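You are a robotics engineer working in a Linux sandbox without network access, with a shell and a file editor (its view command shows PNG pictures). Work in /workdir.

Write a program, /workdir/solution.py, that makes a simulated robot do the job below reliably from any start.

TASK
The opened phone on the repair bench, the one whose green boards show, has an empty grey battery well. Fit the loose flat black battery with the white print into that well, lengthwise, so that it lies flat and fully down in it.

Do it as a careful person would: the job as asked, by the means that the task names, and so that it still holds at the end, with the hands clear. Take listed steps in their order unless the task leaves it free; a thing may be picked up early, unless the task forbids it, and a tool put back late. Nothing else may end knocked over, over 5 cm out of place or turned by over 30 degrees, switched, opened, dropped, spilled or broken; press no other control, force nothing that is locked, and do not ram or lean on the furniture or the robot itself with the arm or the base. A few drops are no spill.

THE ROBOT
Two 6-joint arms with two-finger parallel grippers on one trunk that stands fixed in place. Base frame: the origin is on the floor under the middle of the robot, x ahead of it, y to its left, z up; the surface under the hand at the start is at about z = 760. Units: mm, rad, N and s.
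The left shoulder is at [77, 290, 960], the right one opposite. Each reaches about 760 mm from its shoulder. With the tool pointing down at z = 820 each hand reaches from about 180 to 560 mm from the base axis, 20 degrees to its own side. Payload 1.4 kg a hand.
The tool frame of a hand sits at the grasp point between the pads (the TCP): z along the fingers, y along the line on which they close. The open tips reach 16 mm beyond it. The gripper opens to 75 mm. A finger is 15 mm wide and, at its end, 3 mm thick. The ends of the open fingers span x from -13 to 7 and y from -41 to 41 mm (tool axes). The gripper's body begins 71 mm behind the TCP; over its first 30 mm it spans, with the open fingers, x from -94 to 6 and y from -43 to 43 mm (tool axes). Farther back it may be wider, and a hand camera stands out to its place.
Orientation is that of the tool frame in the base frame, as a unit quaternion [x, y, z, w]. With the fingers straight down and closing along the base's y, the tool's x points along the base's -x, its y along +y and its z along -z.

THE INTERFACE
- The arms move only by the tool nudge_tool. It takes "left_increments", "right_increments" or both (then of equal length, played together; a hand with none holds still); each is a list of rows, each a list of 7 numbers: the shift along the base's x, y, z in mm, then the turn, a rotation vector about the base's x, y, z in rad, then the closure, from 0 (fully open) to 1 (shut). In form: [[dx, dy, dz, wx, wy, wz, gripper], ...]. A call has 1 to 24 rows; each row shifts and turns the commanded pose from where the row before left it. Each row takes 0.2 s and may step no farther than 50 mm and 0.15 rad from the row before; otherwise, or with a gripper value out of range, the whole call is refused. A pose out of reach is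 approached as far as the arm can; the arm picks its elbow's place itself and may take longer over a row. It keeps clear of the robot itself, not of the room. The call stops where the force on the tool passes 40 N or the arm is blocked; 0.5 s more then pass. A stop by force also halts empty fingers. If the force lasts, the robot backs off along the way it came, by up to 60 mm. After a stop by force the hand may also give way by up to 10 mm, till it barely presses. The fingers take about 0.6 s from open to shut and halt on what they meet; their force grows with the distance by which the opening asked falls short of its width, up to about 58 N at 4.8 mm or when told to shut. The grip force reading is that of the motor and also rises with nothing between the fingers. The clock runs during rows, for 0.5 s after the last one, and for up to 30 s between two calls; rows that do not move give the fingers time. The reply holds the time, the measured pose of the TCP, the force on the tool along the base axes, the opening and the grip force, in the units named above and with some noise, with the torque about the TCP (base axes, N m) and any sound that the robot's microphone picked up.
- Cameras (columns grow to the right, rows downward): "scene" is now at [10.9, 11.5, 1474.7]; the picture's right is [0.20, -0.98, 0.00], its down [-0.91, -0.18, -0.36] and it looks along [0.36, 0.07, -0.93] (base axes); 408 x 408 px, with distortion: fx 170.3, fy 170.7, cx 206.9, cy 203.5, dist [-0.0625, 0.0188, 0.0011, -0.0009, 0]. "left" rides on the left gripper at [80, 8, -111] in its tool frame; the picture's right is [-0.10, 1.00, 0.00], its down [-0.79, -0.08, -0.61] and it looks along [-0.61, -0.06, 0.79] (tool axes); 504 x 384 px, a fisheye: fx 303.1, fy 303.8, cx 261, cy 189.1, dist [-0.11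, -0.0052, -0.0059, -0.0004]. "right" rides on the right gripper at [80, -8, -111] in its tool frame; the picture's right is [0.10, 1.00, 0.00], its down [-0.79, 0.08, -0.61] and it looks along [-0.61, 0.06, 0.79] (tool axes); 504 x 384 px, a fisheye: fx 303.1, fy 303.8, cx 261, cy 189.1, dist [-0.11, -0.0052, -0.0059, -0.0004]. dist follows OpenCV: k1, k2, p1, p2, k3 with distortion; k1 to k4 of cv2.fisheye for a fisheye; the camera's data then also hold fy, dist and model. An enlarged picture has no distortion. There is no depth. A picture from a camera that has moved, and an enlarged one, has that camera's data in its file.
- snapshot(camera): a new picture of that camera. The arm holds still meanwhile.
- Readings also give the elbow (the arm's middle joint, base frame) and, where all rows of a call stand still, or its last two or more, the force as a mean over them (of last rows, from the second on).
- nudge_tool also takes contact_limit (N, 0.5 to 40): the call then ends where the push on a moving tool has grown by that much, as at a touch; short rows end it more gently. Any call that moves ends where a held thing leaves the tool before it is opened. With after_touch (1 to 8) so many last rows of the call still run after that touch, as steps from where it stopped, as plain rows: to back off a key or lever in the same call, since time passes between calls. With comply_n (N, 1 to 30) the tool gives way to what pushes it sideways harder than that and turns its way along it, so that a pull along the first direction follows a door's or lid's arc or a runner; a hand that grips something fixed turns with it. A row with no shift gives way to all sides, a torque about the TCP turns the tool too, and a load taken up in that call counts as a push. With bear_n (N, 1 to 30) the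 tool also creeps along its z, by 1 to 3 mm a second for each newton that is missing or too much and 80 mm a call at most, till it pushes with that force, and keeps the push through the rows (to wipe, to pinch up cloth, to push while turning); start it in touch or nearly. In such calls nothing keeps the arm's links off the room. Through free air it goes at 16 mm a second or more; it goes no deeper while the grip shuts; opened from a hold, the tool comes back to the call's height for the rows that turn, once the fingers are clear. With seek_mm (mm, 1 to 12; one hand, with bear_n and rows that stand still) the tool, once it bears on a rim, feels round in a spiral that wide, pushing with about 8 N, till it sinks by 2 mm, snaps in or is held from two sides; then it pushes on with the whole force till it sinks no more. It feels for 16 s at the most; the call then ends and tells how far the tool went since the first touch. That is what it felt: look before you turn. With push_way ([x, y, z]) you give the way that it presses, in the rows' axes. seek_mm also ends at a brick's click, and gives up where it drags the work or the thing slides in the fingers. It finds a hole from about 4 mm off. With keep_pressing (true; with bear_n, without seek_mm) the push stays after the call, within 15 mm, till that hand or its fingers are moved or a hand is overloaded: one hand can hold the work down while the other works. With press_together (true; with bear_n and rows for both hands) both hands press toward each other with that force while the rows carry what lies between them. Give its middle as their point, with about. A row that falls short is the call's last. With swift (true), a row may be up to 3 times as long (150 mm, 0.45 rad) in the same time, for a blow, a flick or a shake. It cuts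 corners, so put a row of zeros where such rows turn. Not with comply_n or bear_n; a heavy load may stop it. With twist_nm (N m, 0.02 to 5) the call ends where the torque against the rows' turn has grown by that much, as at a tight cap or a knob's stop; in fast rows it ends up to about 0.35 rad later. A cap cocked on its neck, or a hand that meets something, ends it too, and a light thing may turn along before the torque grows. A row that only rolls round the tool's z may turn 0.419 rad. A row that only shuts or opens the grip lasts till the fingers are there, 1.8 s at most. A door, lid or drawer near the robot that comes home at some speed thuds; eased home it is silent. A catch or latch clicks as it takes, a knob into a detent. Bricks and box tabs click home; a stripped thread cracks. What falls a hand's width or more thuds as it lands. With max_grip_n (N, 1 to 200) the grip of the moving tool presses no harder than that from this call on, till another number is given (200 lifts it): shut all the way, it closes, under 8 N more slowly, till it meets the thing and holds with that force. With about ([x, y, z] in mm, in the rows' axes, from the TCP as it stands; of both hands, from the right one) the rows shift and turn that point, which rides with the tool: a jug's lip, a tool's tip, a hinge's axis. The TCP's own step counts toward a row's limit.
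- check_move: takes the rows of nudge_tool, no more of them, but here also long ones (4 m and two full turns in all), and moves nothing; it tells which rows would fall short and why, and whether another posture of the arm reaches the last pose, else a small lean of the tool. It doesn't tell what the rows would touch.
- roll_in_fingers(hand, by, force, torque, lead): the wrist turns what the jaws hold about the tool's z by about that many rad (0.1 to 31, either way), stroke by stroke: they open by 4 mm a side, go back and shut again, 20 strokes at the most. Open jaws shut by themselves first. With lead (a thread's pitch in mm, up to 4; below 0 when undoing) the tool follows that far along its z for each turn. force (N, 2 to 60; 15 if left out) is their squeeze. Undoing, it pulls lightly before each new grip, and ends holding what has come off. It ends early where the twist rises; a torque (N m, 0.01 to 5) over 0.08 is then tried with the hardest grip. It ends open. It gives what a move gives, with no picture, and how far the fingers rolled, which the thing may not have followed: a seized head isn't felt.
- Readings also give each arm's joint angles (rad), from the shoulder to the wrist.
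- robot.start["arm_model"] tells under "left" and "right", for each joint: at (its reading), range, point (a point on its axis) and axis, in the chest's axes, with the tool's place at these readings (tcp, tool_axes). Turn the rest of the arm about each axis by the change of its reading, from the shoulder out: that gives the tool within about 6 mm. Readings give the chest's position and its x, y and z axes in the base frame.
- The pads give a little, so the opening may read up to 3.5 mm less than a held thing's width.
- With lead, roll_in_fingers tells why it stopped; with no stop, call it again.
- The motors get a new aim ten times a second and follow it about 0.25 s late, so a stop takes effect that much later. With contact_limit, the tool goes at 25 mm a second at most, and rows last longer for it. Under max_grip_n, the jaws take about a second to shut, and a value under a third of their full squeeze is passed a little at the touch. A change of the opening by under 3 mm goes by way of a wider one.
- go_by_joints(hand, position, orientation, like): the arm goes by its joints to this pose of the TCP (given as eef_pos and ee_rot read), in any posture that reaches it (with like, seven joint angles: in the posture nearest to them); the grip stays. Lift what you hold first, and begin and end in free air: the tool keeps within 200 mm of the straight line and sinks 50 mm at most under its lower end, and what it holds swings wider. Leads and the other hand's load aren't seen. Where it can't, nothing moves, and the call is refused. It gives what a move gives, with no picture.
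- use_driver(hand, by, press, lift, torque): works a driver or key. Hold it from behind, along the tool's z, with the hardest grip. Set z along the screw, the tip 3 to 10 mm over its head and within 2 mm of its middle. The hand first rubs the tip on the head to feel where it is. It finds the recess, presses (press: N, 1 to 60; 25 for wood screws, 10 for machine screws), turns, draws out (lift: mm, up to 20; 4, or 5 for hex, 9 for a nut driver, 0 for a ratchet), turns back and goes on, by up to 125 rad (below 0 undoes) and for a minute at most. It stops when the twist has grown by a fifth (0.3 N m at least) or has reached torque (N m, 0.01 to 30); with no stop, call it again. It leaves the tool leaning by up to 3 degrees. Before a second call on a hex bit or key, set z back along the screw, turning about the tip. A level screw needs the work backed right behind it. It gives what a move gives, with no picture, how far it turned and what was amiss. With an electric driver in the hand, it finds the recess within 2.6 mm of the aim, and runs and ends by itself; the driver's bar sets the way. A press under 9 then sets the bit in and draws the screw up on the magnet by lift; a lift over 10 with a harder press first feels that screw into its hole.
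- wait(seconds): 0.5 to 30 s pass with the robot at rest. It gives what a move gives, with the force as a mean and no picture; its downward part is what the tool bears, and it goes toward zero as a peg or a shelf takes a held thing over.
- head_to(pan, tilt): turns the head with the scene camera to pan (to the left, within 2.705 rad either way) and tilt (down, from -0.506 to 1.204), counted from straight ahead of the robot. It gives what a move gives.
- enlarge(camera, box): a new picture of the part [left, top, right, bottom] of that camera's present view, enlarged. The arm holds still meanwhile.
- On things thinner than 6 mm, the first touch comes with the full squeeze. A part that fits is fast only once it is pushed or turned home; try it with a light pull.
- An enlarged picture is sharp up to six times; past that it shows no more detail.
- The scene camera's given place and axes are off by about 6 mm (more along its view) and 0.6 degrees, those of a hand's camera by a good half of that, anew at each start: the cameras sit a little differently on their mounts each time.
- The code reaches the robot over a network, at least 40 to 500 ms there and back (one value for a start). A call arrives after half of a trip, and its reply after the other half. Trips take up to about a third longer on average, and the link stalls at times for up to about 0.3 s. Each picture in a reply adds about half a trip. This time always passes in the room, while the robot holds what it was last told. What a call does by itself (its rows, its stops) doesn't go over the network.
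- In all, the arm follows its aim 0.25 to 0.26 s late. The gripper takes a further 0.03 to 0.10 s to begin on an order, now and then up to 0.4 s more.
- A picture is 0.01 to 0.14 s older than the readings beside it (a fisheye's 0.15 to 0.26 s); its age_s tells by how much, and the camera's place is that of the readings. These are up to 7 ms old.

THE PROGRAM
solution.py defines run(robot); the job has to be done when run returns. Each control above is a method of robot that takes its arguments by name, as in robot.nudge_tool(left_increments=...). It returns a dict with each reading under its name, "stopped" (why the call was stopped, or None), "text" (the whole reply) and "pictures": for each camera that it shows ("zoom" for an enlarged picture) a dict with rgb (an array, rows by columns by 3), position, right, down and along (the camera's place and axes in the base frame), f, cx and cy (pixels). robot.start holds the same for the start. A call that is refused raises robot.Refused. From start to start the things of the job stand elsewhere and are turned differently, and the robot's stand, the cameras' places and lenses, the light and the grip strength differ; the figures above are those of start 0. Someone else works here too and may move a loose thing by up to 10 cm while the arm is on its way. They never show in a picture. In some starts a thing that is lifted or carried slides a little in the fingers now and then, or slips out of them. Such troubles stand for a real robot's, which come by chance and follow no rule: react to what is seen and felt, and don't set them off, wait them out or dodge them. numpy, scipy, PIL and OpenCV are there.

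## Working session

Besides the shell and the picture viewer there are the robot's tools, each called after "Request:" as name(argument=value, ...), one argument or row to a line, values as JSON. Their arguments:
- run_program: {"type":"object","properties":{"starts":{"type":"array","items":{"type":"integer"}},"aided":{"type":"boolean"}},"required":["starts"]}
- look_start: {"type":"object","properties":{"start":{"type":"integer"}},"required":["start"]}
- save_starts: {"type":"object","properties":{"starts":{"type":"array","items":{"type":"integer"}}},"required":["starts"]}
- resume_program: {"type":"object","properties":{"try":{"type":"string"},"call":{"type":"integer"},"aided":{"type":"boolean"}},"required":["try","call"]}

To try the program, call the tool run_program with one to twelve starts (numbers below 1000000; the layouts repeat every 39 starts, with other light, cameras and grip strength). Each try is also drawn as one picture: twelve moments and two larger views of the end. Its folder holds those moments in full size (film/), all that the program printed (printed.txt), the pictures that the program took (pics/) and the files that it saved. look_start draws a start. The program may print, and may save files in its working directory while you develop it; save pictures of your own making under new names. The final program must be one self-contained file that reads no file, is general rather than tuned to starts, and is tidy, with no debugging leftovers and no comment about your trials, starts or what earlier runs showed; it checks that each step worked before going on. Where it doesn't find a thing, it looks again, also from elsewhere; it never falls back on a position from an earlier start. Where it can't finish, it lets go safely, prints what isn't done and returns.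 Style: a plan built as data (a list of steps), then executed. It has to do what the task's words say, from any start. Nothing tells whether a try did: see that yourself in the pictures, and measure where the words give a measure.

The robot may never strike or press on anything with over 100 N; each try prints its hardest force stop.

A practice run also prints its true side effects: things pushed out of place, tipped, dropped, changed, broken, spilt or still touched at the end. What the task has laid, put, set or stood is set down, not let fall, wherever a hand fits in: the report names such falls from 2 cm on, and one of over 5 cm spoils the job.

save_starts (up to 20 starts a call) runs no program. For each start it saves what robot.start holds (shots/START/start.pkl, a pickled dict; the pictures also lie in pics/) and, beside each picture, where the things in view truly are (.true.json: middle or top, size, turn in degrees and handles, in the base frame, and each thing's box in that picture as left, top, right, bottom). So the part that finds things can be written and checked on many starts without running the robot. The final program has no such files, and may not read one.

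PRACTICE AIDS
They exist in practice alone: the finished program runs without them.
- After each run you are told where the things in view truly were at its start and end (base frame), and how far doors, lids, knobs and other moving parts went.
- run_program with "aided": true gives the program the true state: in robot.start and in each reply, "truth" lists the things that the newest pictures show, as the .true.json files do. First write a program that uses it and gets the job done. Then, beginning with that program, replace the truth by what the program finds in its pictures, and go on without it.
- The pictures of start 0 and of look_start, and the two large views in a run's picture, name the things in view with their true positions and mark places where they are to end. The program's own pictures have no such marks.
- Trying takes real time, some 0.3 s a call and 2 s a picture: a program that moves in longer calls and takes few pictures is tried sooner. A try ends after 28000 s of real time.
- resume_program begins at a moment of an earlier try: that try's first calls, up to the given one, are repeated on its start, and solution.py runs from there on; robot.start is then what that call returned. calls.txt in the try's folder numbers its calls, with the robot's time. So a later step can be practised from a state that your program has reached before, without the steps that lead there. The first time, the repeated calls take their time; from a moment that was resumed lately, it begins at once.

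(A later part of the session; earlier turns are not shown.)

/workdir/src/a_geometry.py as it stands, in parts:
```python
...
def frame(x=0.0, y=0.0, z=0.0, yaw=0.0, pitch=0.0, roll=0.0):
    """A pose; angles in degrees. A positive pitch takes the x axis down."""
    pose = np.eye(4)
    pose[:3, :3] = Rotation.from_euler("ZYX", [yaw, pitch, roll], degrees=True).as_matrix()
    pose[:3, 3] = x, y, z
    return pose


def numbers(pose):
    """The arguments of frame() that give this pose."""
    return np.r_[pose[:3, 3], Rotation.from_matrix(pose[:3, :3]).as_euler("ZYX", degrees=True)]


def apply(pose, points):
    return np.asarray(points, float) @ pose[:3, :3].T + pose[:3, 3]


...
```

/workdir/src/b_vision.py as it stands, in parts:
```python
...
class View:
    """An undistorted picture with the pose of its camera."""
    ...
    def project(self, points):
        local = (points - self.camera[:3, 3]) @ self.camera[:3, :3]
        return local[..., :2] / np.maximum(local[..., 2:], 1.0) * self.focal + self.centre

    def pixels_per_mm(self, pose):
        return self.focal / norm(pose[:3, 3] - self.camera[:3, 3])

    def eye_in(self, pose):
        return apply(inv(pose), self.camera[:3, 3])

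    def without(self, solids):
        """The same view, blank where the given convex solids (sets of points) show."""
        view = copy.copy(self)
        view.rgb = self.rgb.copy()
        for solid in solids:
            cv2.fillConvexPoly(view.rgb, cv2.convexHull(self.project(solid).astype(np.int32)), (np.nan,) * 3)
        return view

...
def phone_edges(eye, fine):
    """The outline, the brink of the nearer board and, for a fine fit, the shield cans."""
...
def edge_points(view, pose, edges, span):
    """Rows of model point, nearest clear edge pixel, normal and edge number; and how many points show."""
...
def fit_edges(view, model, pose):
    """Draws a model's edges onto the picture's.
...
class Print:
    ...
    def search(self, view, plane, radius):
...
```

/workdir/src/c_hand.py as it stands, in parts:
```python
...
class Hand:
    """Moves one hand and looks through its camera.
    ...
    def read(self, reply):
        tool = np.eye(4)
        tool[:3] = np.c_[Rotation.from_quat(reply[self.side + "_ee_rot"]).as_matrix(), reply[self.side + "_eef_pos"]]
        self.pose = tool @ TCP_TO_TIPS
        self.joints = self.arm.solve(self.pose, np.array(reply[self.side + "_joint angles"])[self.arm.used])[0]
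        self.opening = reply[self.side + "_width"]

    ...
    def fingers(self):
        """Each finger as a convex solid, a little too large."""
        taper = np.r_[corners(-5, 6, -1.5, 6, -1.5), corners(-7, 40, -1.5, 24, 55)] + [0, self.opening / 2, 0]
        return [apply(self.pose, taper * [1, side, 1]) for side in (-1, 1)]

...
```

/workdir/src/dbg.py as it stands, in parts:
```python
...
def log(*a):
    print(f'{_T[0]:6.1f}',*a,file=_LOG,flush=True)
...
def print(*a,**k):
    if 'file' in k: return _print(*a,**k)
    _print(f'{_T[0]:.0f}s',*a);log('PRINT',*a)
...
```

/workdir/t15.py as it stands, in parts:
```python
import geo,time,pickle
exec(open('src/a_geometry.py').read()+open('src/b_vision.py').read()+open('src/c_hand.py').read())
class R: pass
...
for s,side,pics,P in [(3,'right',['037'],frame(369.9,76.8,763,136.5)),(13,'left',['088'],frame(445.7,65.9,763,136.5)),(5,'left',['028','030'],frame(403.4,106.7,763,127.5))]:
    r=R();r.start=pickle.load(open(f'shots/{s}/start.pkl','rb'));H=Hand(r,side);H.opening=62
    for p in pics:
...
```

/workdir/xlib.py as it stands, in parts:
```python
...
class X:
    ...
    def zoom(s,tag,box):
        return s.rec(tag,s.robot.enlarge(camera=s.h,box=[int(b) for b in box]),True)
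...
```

```bash
cd /workdir && grep -n "phonefit" runs/014_*/log.txt | cut -c1-220 | head -12; echo; sed -n '1,24p' runs/014_start5/log.txt | cut -c1-200; echo ...; sed -n '/ 340\.\| 33[0-9]\./,$p' runs/014_start5/log.txt | grep -v "push\|phonefit\|search phone" | cut -c1-200 | tail -62; ls runs/014_start5/*.npz | head -3
```

```text
runs/014_start3/log.txt:43:  68.2   phonefit True [0.82, 0.82, 0.82, 0.82, 0.82, 0.82, 0.82, 0.82, 0.82] [0.2 0.  0.2 1.  1.  1.  1.  1.  1.  0.  0.  0.  0. ]
runs/014_start5/log.txt:18:  38.2   phonefit False [0.79, 0.75, 0.79, 0.79, 0.79, 0.79, 0.79, 0.79, 0.79] [0.7 1.  0.3 0.  1.  1.  0.  1.  0.  0.  0.  0.  0. ]
runs/014_start5/log.txt:20:  38.2   phonefit False [0.79, 0.79, 0.79, 0.79, 0.79, 0.79, 0.79, 0.79, 0.79] [0.7 1.  0.3 0.  1.  1.  0.  1.  0.  0.  0.  0.  0. ]
runs/014_start5/log.txt:45:  98.3   phonefit False [0.78, 0.75, 0.78, 0.78, 0.78, 0.78, 0.78, 0.78, 0.78] [0.7 1.  0.3 0.  1.  1.  0.  1.  0.  0.  0.  0.  0. ]
runs/014_start5/log.txt:47:  98.3   phonefit False [0.78, 0.78, 0.78, 0.78, 0.78, 0.78, 0.78, 0.78, 0.78] [0.7 1.  0.3 0.  1.  1.  0.  1.  0.  0.  0.  0.  0. ]
runs/014_start5/log.txt:76: 164.5   phonefit False [0.79, 0.79, 0.79, 0.79, 0.79, 0.79, 0.79, 0.79, 0.79] [0.7 1.  0.3 0.  1.  1.  0.  1.  0.  0.  0.  0.  0. ]
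runs/014_start5/log.txt:78: 164.5   phonefit False [0.79, 0.79, 0.79, 0.79, 0.79, 0.79, 0.79, 0.79, 0.79] [0.7 1.  0.3 0.  1.  1.  0.  1.  0.  0.  0.  0.  0. ]
runs/014_start5/log.txt:104: 226.1   phonefit False [0.77, 0.77, 0.77, 0.77, 0.77, 0.77, 0.77, 0.77, 0.77] [0.6 1.  0.2 0.  1.  1.  0.  1.  0.  0.  0.  0.  0. ]
runs/014_start5/log.txt:106: 226.1   phonefit False [0.77, 0.77, 0.77, 0.77, 0.77, 0.77, 0.77, 0.77, 0.77] [0.6 1.  0.2 0.  1.  1.  0.  1.  0.  0.  0.  0.  0. ]
runs/014_start5/log.txt:130: 287.1   phonefit False [0.78, 0.78, 0.78, 0.78, 0.56, 0.78, 0.78, 0.78, 0.78] [0.7 1.  0.3 0.  1.  1.  0.  1.  0.  0.  0.  0.  0. ]
runs/014_start5/log.txt:132: 287.1   phonefit False [0.78, 0.78, 0.78, 0.78, 0.55, 0.78, 0.78, 0.78, 0.78] [0.7 1.  0.3 0.  1.  1.  0.  1.  0.  0.  0.  0.  0. ]
runs/014_start5/log.txt:180: 385.8   phonefit False [0.78, 0.78, 0.78, 0.78, 0.78, 0.78, 0.78, 0.78, 0.78] [0.7 1.  0.3 0.  1.  1.  0.  1.  0.  0.  0.  0.  0. ]

   0.0 STEP find the phone and the battery
   5.8   search phone 300 1.37 [402.  94. 135.]
   5.8   search battery 300 1.02 [508.  -18.   10.5]
   5.8   grasp ('left', 10, 30, 39, 168)
   5.8 STEP pick up the battery
   5.8   grasp ('left', 10, 30, 39, 168)
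  18.4   uncalibrated [-1]
  18.4   search battery 130 0.83 [503.8  -6.6  10.5]
  18.4   B [522.2  -2.6 757.    6.4   3.    3.8] tips [-50.3 -12.   58.    6.5 -32.7  -4.6] [1. 1. 1. 1.]
  22.7   B [521.6  -3.6 759.3   6.6   3.3   3.6] tips [ -0.8   1.1  20.2  -0.2 -30.1   0.4] [1. 1. 1. 1.]
  24.9   B [522.   -4.  759.2   6.6   3.3   3.7] tips [ -0.2   0.5   7.6  -0.  -30.3   0.1] [1. 1. 1. 1.]
  27.5   b [522.1  -4.8 759.2   6.6   3.3   3.7] tips [  0.5   0.6  -0.7  -0.  -30.4   0. ] open 74.8 F [-0.2  0.   3.5]
  31.5   b [522.2  -3.8 759.2   6.6   3.3   3.6] tips [  0.6   0.1  -0.7  -0.  -30.4   0.1] open 61.8 F [-2.  -0.6  3.2]
  34.3   b [520.9  -2.7 783.4   6.6   3.7   4.1] tips [  0.6   0.1  -0.7  -0.  -30.4   0.1] open 61.8 F [ 7.6 -6.1 -3.3]
  34.3 STEP carry the battery over the well
  38.2   b [392.9 103.  796.2 -45.    0.6  -0.1] tips [  0.7   0.1  -0.7  -0.  -30.4   0.1] open 61.8 F [ 1.6 -1.7 -1.1]
  38.2   search phone 35 0.73 [404.8 108.1 129. ]
  38.2   phonefit False [0.79, 0.75, 0.79, 0.79, 0.79, 0.79, 0.79, 0.79, 0.79] [0.7 1.  0.3 0.  1.  1.  0.  1.  0.  0.  0.  0.  0. ]
  38.2   search phone 130 0.74 [404.8 108.1 129. ]
  38.2   phonefit False [0.79, 0.79, 0.79, 0.79, 0.79, 0.79, 0.79, 0.79, 0.79] [0.7 1.  0.3 0.  1.  1.  0.  1.  0.  0.  0.  0.  0. ]
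  38.2   search phone 130 0.74 [404.8 108.1 129. ]
  38.2 PRINT Could not carry the battery over the well: the phone is not where it was.
  38.2 RECOVER
  50.5     push [ 0.  0. -5.] 0
...
 335.9   printsearch 25 0.44 [494.9  13.1  10. ]
 335.9   B [502.3  15.  747.3   7.1   5.7   5.1] tips [  8.1  -7.6  34.4   0.7 -22.1  -2.4] [0.  0.  0.7 0.1]
 339.8   printsearch 25 0.39 [ 522.9    1.5 -175.9]
 339.8 PRINT Could not pick up the battery: the battery does not show clearly.
 339.8 RECOVER
 345.3   search battery 130 0.97 [509.8   3.8   7.1]
 345.3   printsearch 130 0.75 [512.9   3.2   7.1]
 345.3   grasp ('left', 7, 30, 53, 171)
 345.3 STEP pick up the battery
 345.3   grasp ('left', 7, 30, 53, 171)
 349.6   search battery 130 0.6 [612.8 -54.9  97.1]
 349.6   printsearch 130 0.32 [ 609.8  -55.3 -175.9]
 349.6 PRINT Could not pick up the battery: the battery is not where it was.
 349.6 RECOVER
 352.0 STEP find the phone and the battery
 356.9   search battery 300 1.0 [500.  -4.  12.]
 356.9   grasp ('left', 12, 30, 52, 171)
 356.9 STEP pick up the battery
 356.9   grasp ('left', 12, 30, 52, 171)
 366.4   search battery 130 0.78 [490.1   4.1  12. ]
 366.4   printsearch 130 0.58 [500.6   7.4   7.5]
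 366.4   B [509.   10.  757.2   7.2   3.    3.8] tips [-44.9 -10.2  53.6   6.8 -32.   -4.1] [1. 1. 1. 1.]
 370.8   B [511.3  10.7 759.    7.4   3.3   3.8] tips [ -4.7   1.8  17.5  -0.5 -30.    0.7] [1. 1. 1. 1.]
 372.6   B [512.1  10.  759.2   7.4   3.3   3.7] tips [  0.1   0.5   4.9   0.1 -30.2   0. ] [1. 1. 1. 1.]
 375.2   b [511.9   9.2 758.8   7.4   3.3   3.8] tips [ -1.    1.9  -0.8   0.  -30.1   0.1] open 74.7 F [-3.   1.6  3.3]
 379.2   b [511.9  10.8 758.9   7.4   3.4   3.8] tips [ -0.7   0.1  -0.8   0.1 -30.2   0. ] open 62.1 F [-4.7  2.2  4. ]
 381.9   b [509.3  12.3 783.6   7.3   4.    4.2] tips [ -0.7   0.1  -0.7   0.1 -30.2   0. ] open 62.1 F [ 1.9 -0.9 -1.9]
 381.9 STEP carry the battery over the well
 385.8   b [388.8 108.5 792.  -46.2   0.8  -0.2] tips [ -0.7   0.1  -0.7   0.1 -30.2   0. ] open 61.9 F [ 2.3 -2.1 -1.4]
 385.8 PRINT Could not carry the battery over the well: the phone is not where it was.
 385.8 RECOVER
 407.5   search battery 130 0.84 [492.9  16.4   7.5]
 407.5   printsearch 130 0.64 [499.1  15.2   9. ]
 407.5 STEP find the phone and the battery
 413.5   grasp ('left', 9, 20, 36, 130)
 413.5 STEP pick up the battery
 413.5   grasp ('left', 9, 20, 36, 130)
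 422.6   search battery 130 0.87 [491.5  12.    9. ]
 422.6   printsearch 130 0.67 [498.3  14.    9. ]
 422.6   B [503.8  14.4 757.9   7.3   3.4   3.3] tips [-29.2   4.1  57.7   2.8 -22.9  -3.7] [1. 1. 1. 1.]
 427.4   B [508.3  14.3 761.1   7.5   3.5   3.1] tips [ -4.    0.5  21.1  -0.2 -20.2   0.1] [1. 1. 1. 1.]
 429.3   B [509.   13.4 761.1   7.4   3.5   3. ] tips [ -1.    1.5   6.7  -0.1 -20.1  -0. ] [1. 1. 1. 1.]
 432.1   b [507.8  11.9 760.9   7.3   3.5   3. ] tips [ -0.9   1.7  -1.3  -0.1 -20.    0.1] open 74.9 F [ 0.  -0.3  4.2]
 436.0   b [507.8  13.2 761.    7.3   3.5   3.1] tips [ -0.7   0.   -1.3  -0.1 -20.1   0. ] open 61.7 F [-2.9  1.7  4.5]
 438.6   b [505.2  15.  784.3   7.3   4.2   3.7] tips [ -0.7   0.1  -1.3  -0.1 -20.1   0.1] open 61.7 F [ 1.3 -1.6 -1.4]
 438.6 STEP carry the battery over the well
 442.5   b [387.9 110.2 792.3 -46.4   0.4  -0.1] tips [ -0.7   0.1  -1.3  -0.1 -20.1   0.1] open 61.7 F [ 1.5 -1.3 -0.5]
 442.5 STEP lower the battery's far end into the well
 447.0   P [403.4 117.1 758.1 129.8] E [35.7 -1.   9.1  0.2 11.7  0.3] B [-5.2 -1.1 21. ] tips [ -0.7   0.   -1.3 -20.1] F [-4.3 -1.7  0.7] lead [-0.2  1.7  0.8] 0.91
 449.2   P [403.  116.7 758.2 129.8] E [36.4  0.9  9.9  0.2 11.3 -0.1] B [-4.6  0.8 21.5] tips [ -0.7   0.   -1.3 -20.1] F [ 0.  -0.7 -1.3] lead [2.1 1.5 6.3] 0.9
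 451.9   P [402.8 115.9 757.7 129.7] E [36.1  0.7  2.3 -0.1 10.2  0.1] B [-5.1  0.8 13.1] tips [ -0.7   0.1  -1.3 -19.3] F [-1.4 -0.9  3.1] lead [-3.7 -2.6 -6.4] 0.91
 451.9 STEP slide the battery up to the end wall
 454.2   P [402.6 114.9 757.9 129.6] E [37.6  1.1  2.3 -0.1  9.1 -0. ] B [-3.8  1.2 12.3] tips [ -0.7   0.   -1.4 -18. ] F [-7.9 -2.   2.6] lead [-1.7 -2.5 -5.7] 0.91
 456.7   P [402.5 114.7 758.1 129.5] E [40.8  1.9  2.3  0.   8.6  0. ] B [-0.7  1.8 11.9] tips [ -0.7   0.   -1.4 -17.5] F [-7.2 -1.6  3.8] lead [-0.8 -3.6 -5.6] 0.91
 459.1   P [402.8 114.4 758.6 129.6] E [42.7  2.1  2.2  0.   8.6 -0. ] B [ 1.2  2.  11.9] tips [ -0.7   0.1  -1.4 -17.3] F [-6.2 -1.2  3.7] lead [ 0.9 -4.7 -6. ] 0.91
 459.1 STEP let the battery down
 464.6 STEP get the battery flat and fully down
 464.6   printsearch 25 0.81 [401.4 119.8 -50.6]
 464.6   P [402.7 114.7 758.6 129.6] E [42.7  2.   2.3  0.   0.6  0. ] B [0.2 2.  6. ] tips [ 0.2 -0.3 13.8 -8.8] F [ 1.1  0.2 -2.9] lead [ 3.3 -1.1  9.6] 0.92
 464.6 STEP take the hand away
 469.2   P [401.5 115.7 758.6 129.6] E [42.6  2.   2.4  0.   0.7  0. ] B [0.2 2.  6.2] tips [-0.1 -0.4 37.  -8.7] F [ 0.5  1.4 -1.6] lead [ 3.1 -0.8  9.2] 0.92
 475.0 PRINT Done: the battery lies flat in the well.
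runs/014_start5/fit_00038_13.npz
runs/014_start5/fit_00038_4.npz
runs/014_start5/fit_00098_25.npz
```

```bash
cd /workdir && cat > t16.py <<'EOF'
import sys,glob
exec(open('src/a_geometry.py').read()+open('src/b_vision.py').read())
np.set_printoptions(precision=2,suppress=True,linewidth=200)
def load(f):
    d=np.load(f);v=View.__new__(View);v.rgb=d['rgb'].astype(np.float32);v.camera=d['camera'];v.focal=float(d['focal']);v.centre=d['centre'];return v,d['guess']
def draw(v,p,g=None,k=1.5):
    im=cv2.resize(np.nan_to_num(v.rgb,nan=255)[:,:,::-1].astype(np.uint8),None,fx=k,fy=k,interpolation=cv2.INTER_CUBIC)
    for pose,col in ((g,(0,255,255)),(p,(0,0,255))):
        if pose is None: continue
        for pts,_,_ in phone_edges(v.eye_in(pose),True):
            for q in (v.project(apply(pose,pts))+0.5)*k-0.5: cv2.circle(im,tuple(int(round(x)) for x in q),1,col,-1)
    return im
if __name__=='__main__':
    ims=[]
    for f in sys.argv[1:]:
        v,g=load(f);p,sh,s=fit_edges(v,phone_edges,g);print(f,numbers(g),numbers(p),sh,round(s,2));ims.append(draw(v,p,g))
    cv2.imwrite('v/m.png',np.hstack(ims))
EOF
python t16.py $(ls runs/014_start5/*.npz | sed -n '1p;4p')
```

```text
runs/014_start5/fit_00038_13.npz [404.83 108.14 763.   129.     0.     0.  ] [412.9  105.9  751.13 131.79  -3.17   0.67] [0.74 1.   0.31 0.   1.   1.   0.   1.   0.   0.   0.   0.   0.  ] 0.79
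runs/014_start5/fit_00098_34.npz [404.83 108.14 763.   129.     0.     0.  ] [412.86 105.68 751.17 131.73  -3.05   0.62] [0.72 1.   0.28 0.   1.   1.   0.   1.   0.   0.   0.   0.   0.  ] 0.78
```

View /workdir/v/m.png

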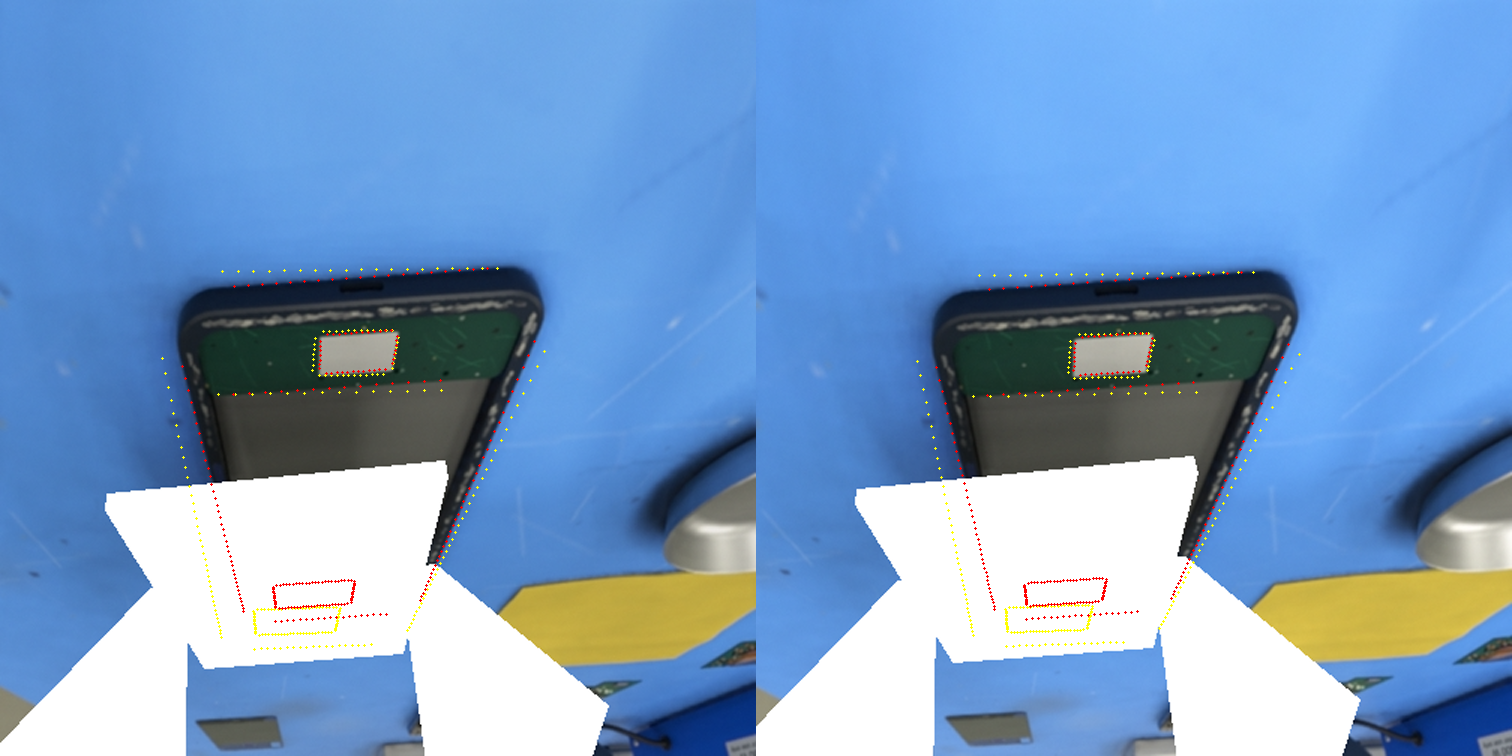

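```bash
cd /workdir && cat > t17.py <<'EOF'
import sys,glob,pickle,re,geo
exec(open('src/a_geometry.py').read()+open('src/b_vision.py').read()+open('src/c_hand.py').read())
import t16
np.set_printoptions(precision=2,suppress=True,linewidth=200)
class R: pass
data=[]
for run,side in [('013_start24','right'),('013_start13','left'),('014_start3','right'),('014_start5','left'),('014_start36','right'),('014_start12','left')]:
    s=int(run.split('start')[1]);r=R();r.start=pickle.load(open(f'shots/{s}/start.pkl','rb'));H=Hand(r,side);H.opening=62
    P=[l for l in open(f'runs/{run}/log.txt') if '  P [' in l][-3]
    P=frame(*map(float,re.search(r'P \[(.*?)\]',P).group(1).split()))
    fs=sorted(glob.glob(f'runs/{run}/pics/*zoom.png'))[-5:]
    for k,f in enumerate(fs):
        v=View(geo.load(f[:-4]));H.pose=v.camera@inv(H.mount);H.opening=62 if k<3 else 75
        w=v.without(H.fingers());p,sh,q=fit_edges(w,phone_edges,P)
        if q>0.8: data.append((w,p))
for f in sorted(glob.glob('runs/014_start5/*.npz'))[::4]+glob.glob('runs/014_start3/*.npz'):
    v,g=t16.load(f);v.__class__=View;p,sh,q=fit_edges(v,phone_edges,g);data.append((v,p))
obs=[]
for v,p in data:
    eye=v.eye_in(p);found,_=edge_points(v,p,phone_edges(eye,True),1.5*v.pixels_per_mm(p));obs.append((v.camera,v.focal,v.centre,p,eye,found))
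    res=np.sum((v.project(apply(p,found[:,:3]))-found[:,3:5])*found[:,5:7],1)/v.pixels_per_mm(p)
    print(eye.round(0),np.array([np.median(res[found[:,7]==k]) if (found[:,7]==k).sum()>3 else np.nan for k in range(13)]))
pickle.dump(obs,open('v/obs.pkl','wb'))
EOF
python t17.py; python - <<'EOF'
import cv2,glob
f=sorted(glob.glob('/workdir/runs/013_start13/pics/*zoom.png'))[-2];g=sorted(glob.glob('/workdir/runs/014_start36/pics/*zoom.png'))[-2]
import numpy as np
cv2.imwrite('/workdir/v/m.png',np.hstack([cv2.resize(cv2.imread(x),None,fx=1.7,fy=1.7,interpolation=cv2.INTER_CUBIC) for x in (f,g)]))
EOF
```

```text
[ 83.   9. 144.] [ 0.05  0.08  0.    0.02 -0.02  0.14  0.11  0.06  0.04  0.08  0.01  0.05  0.02]
[ 79.   8. 144.] [ 0.08 -0.02  0.02 -0.   -0.06  0.11  0.01  0.06  0.1   0.07  0.    0.03  0.02]
[ 77.   9. 145.] [ 0.07 -0.08  0.04 -0.01 -0.06  0.11 -0.05  0.06  0.16  0.06 -0.    0.03  0.02]
[ 73.  10. 157.] [ 0.05 -0.38  0.04 -0.03 -0.01  0.1  -0.02  0.07  0.12  0.07  0.    0.03  0.02]
[ 73.  11. 179.] [ 0.06 -0.41  0.04 -0.   -0.02  0.1  -0.03  0.06  0.13  0.09 -0.    0.03  0.03]
[114.  -8. 105.] [ 0.05 -0.35  0.03 -0.02 -0.04  0.06 -0.34 -0.    0.26 -0.05 -0.05 -0.02 -0.03]
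[114.  -8. 105.] [ 0.05 -0.35  0.04 -0.02 -0.07  0.05 -0.3  -0.01  0.23 -0.06 -0.05 -0.02 -0.04]
[115.  -8. 104.] [ 0.05 -0.33  0.03 -0.01 -0.09  0.06 -0.34  0.    0.26 -0.05 -0.06 -0.02 -0.03]
[113.  -7. 114.] [ 0.04 -0.66  0.06 -0.04 -0.07  0.05 -0.09  0.01  0.06 -0.02 -0.04 -0.01 -0.03]
[113.  -7. 137.] [ 0.03 -0.63  0.05 -0.05 -0.09  0.04 -0.1  -0.    0.05 -0.03 -0.05 -0.02 -0.05]
[ 79.   7. 141.] [ 0.03 -0.03 -0.03 -0.11 -0.12  0.02 -0.09 -0.04  0.01 -0.04 -0.06 -0.09 -0.11]
[ 77.   6. 141.] [ 0.03 -0.07 -0.01 -0.1  -0.11  0.02 -0.13 -0.03  0.05 -0.04 -0.06 -0.09 -0.12]
[ 74.   5. 141.] [ 0.04 -0.28  0.01 -0.11 -0.06  0.   -0.16 -0.03  0.08 -0.03 -0.06 -0.1  -0.11]
[ 72.   3. 156.] [ 0.03 -0.44  0.02 -0.1  -0.09  0.03 -0.13 -0.05  0.05 -0.06 -0.07 -0.07 -0.11]
[ 71.   4. 180.] [ 0.04 -0.5  -0.   -0.1  -0.11  0.01 -0.13 -0.04  0.05 -0.04 -0.06 -0.09 -0.12]
[104.  -8. 126.] [ 0.08 -0.61  0.11  0.05  0.09  0.14  0.03  0.11  0.13  0.05  0.02  0.09  0.06]
[101.  -9. 125.] [ 0.08 -0.65  0.11  0.03  0.06  0.12  0.02  0.13  0.14  0.05  0.02  0.08  0.05]
[ 99.  -9. 126.] [ 0.07 -0.71  0.1   0.03  0.02  0.12  0.01  0.12  0.15  0.05  0.01  0.07  0.06]
[ 97.  -9. 136.] [ 0.04  1.08  0.12  0.03 -0.02  0.11  0.06  0.14  0.12  0.06  0.    0.09  0.04]
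[ 97.  -9. 159.] [ 0.03  0.87  0.06  0.04 -0.08  0.11  0.08  0.14  0.09  0.06  0.01  0.1   0.05]
[ 76.   3. 138.] [ 0.08 -0.16  0.04 -0.06 -0.06  0.03 -0.09  0.02  0.07  0.02 -0.05 -0.04 -0.04]
[ 73.   4. 138.] [ 0.07 -0.36  0.02 -0.06 -0.07  0.04 -0.1   0.02  0.08  0.02 -0.04 -0.03 -0.05]
[ 71.   5. 139.] [ 0.07 -0.47  0.04 -0.07 -0.06  0.05 -0.07  0.01  0.06  0.02 -0.04 -0.04 -0.05]
[ 66.   8. 144.] [ 0.06 -0.78  0.01 -0.05 -0.07  0.06 -0.06  0.    0.05  0.   -0.05 -0.01 -0.05]
[ 66.  10. 163.] [ 0.06 -0.75  0.01 -0.05 -0.05  0.06 -0.06  0.    0.05  0.02 -0.04 -0.02 -0.05]
[ 86.  -7. 142.] [-0.02  0.3  -0.01 -0.05 -0.21  0.04  0.01  0.   -0.03 -0.05 -0.05 -0.01 -0.09]
[ 84.  -8. 143.] [-0.02  0.17 -0.05 -0.05 -0.17  0.03  0.01 -0.01 -0.04 -0.04 -0.05 -0.01 -0.09]
[ 81.  -8. 143.] [ 0.    0.02 -0.01 -0.05 -0.16  0.02 -0.04 -0.02  0.   -0.05 -0.05 -0.02 -0.09]
[ 80.  -8. 157.] [ 0.04 -0.04  0.04 -0.07 -0.1   0.03 -0.09 -0.02  0.04 -0.04 -0.07 -0.04 -0.08]
[ 80.  -7. 180.] [ 0.04 -0.1   0.01 -0.07 -0.07  0.02 -0.12 -0.05  0.05 -0.03 -0.07 -0.05 -0.09]
[151.  18. 108.] [ 0.02 -0.14  0.11   nan  0.01  0.11 -0.48  0.23  0.58   nan   nan   nan   nan]
[151.  18. 106.] [ 0.02 -0.14  0.14   nan  0.03  0.1  -0.5   0.23  0.59   nan   nan   nan   nan]
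[148.  20. 105.] [ 0.03 -0.15  0.15   nan  0.02  0.14 -0.48  0.17  0.56   nan   nan   nan   nan]
[133.  19. 123.] [ 0.03 -0.08  0.02   nan -0.07  0.17 -0.34  0.06  0.52   nan   nan   nan   nan]
[ 99.   1. 143.] [-0.03 -0.56  0.03 -0.   -0.12 -0.01 -0.11 -0.01  0.01   nan   nan   nan   nan]
```

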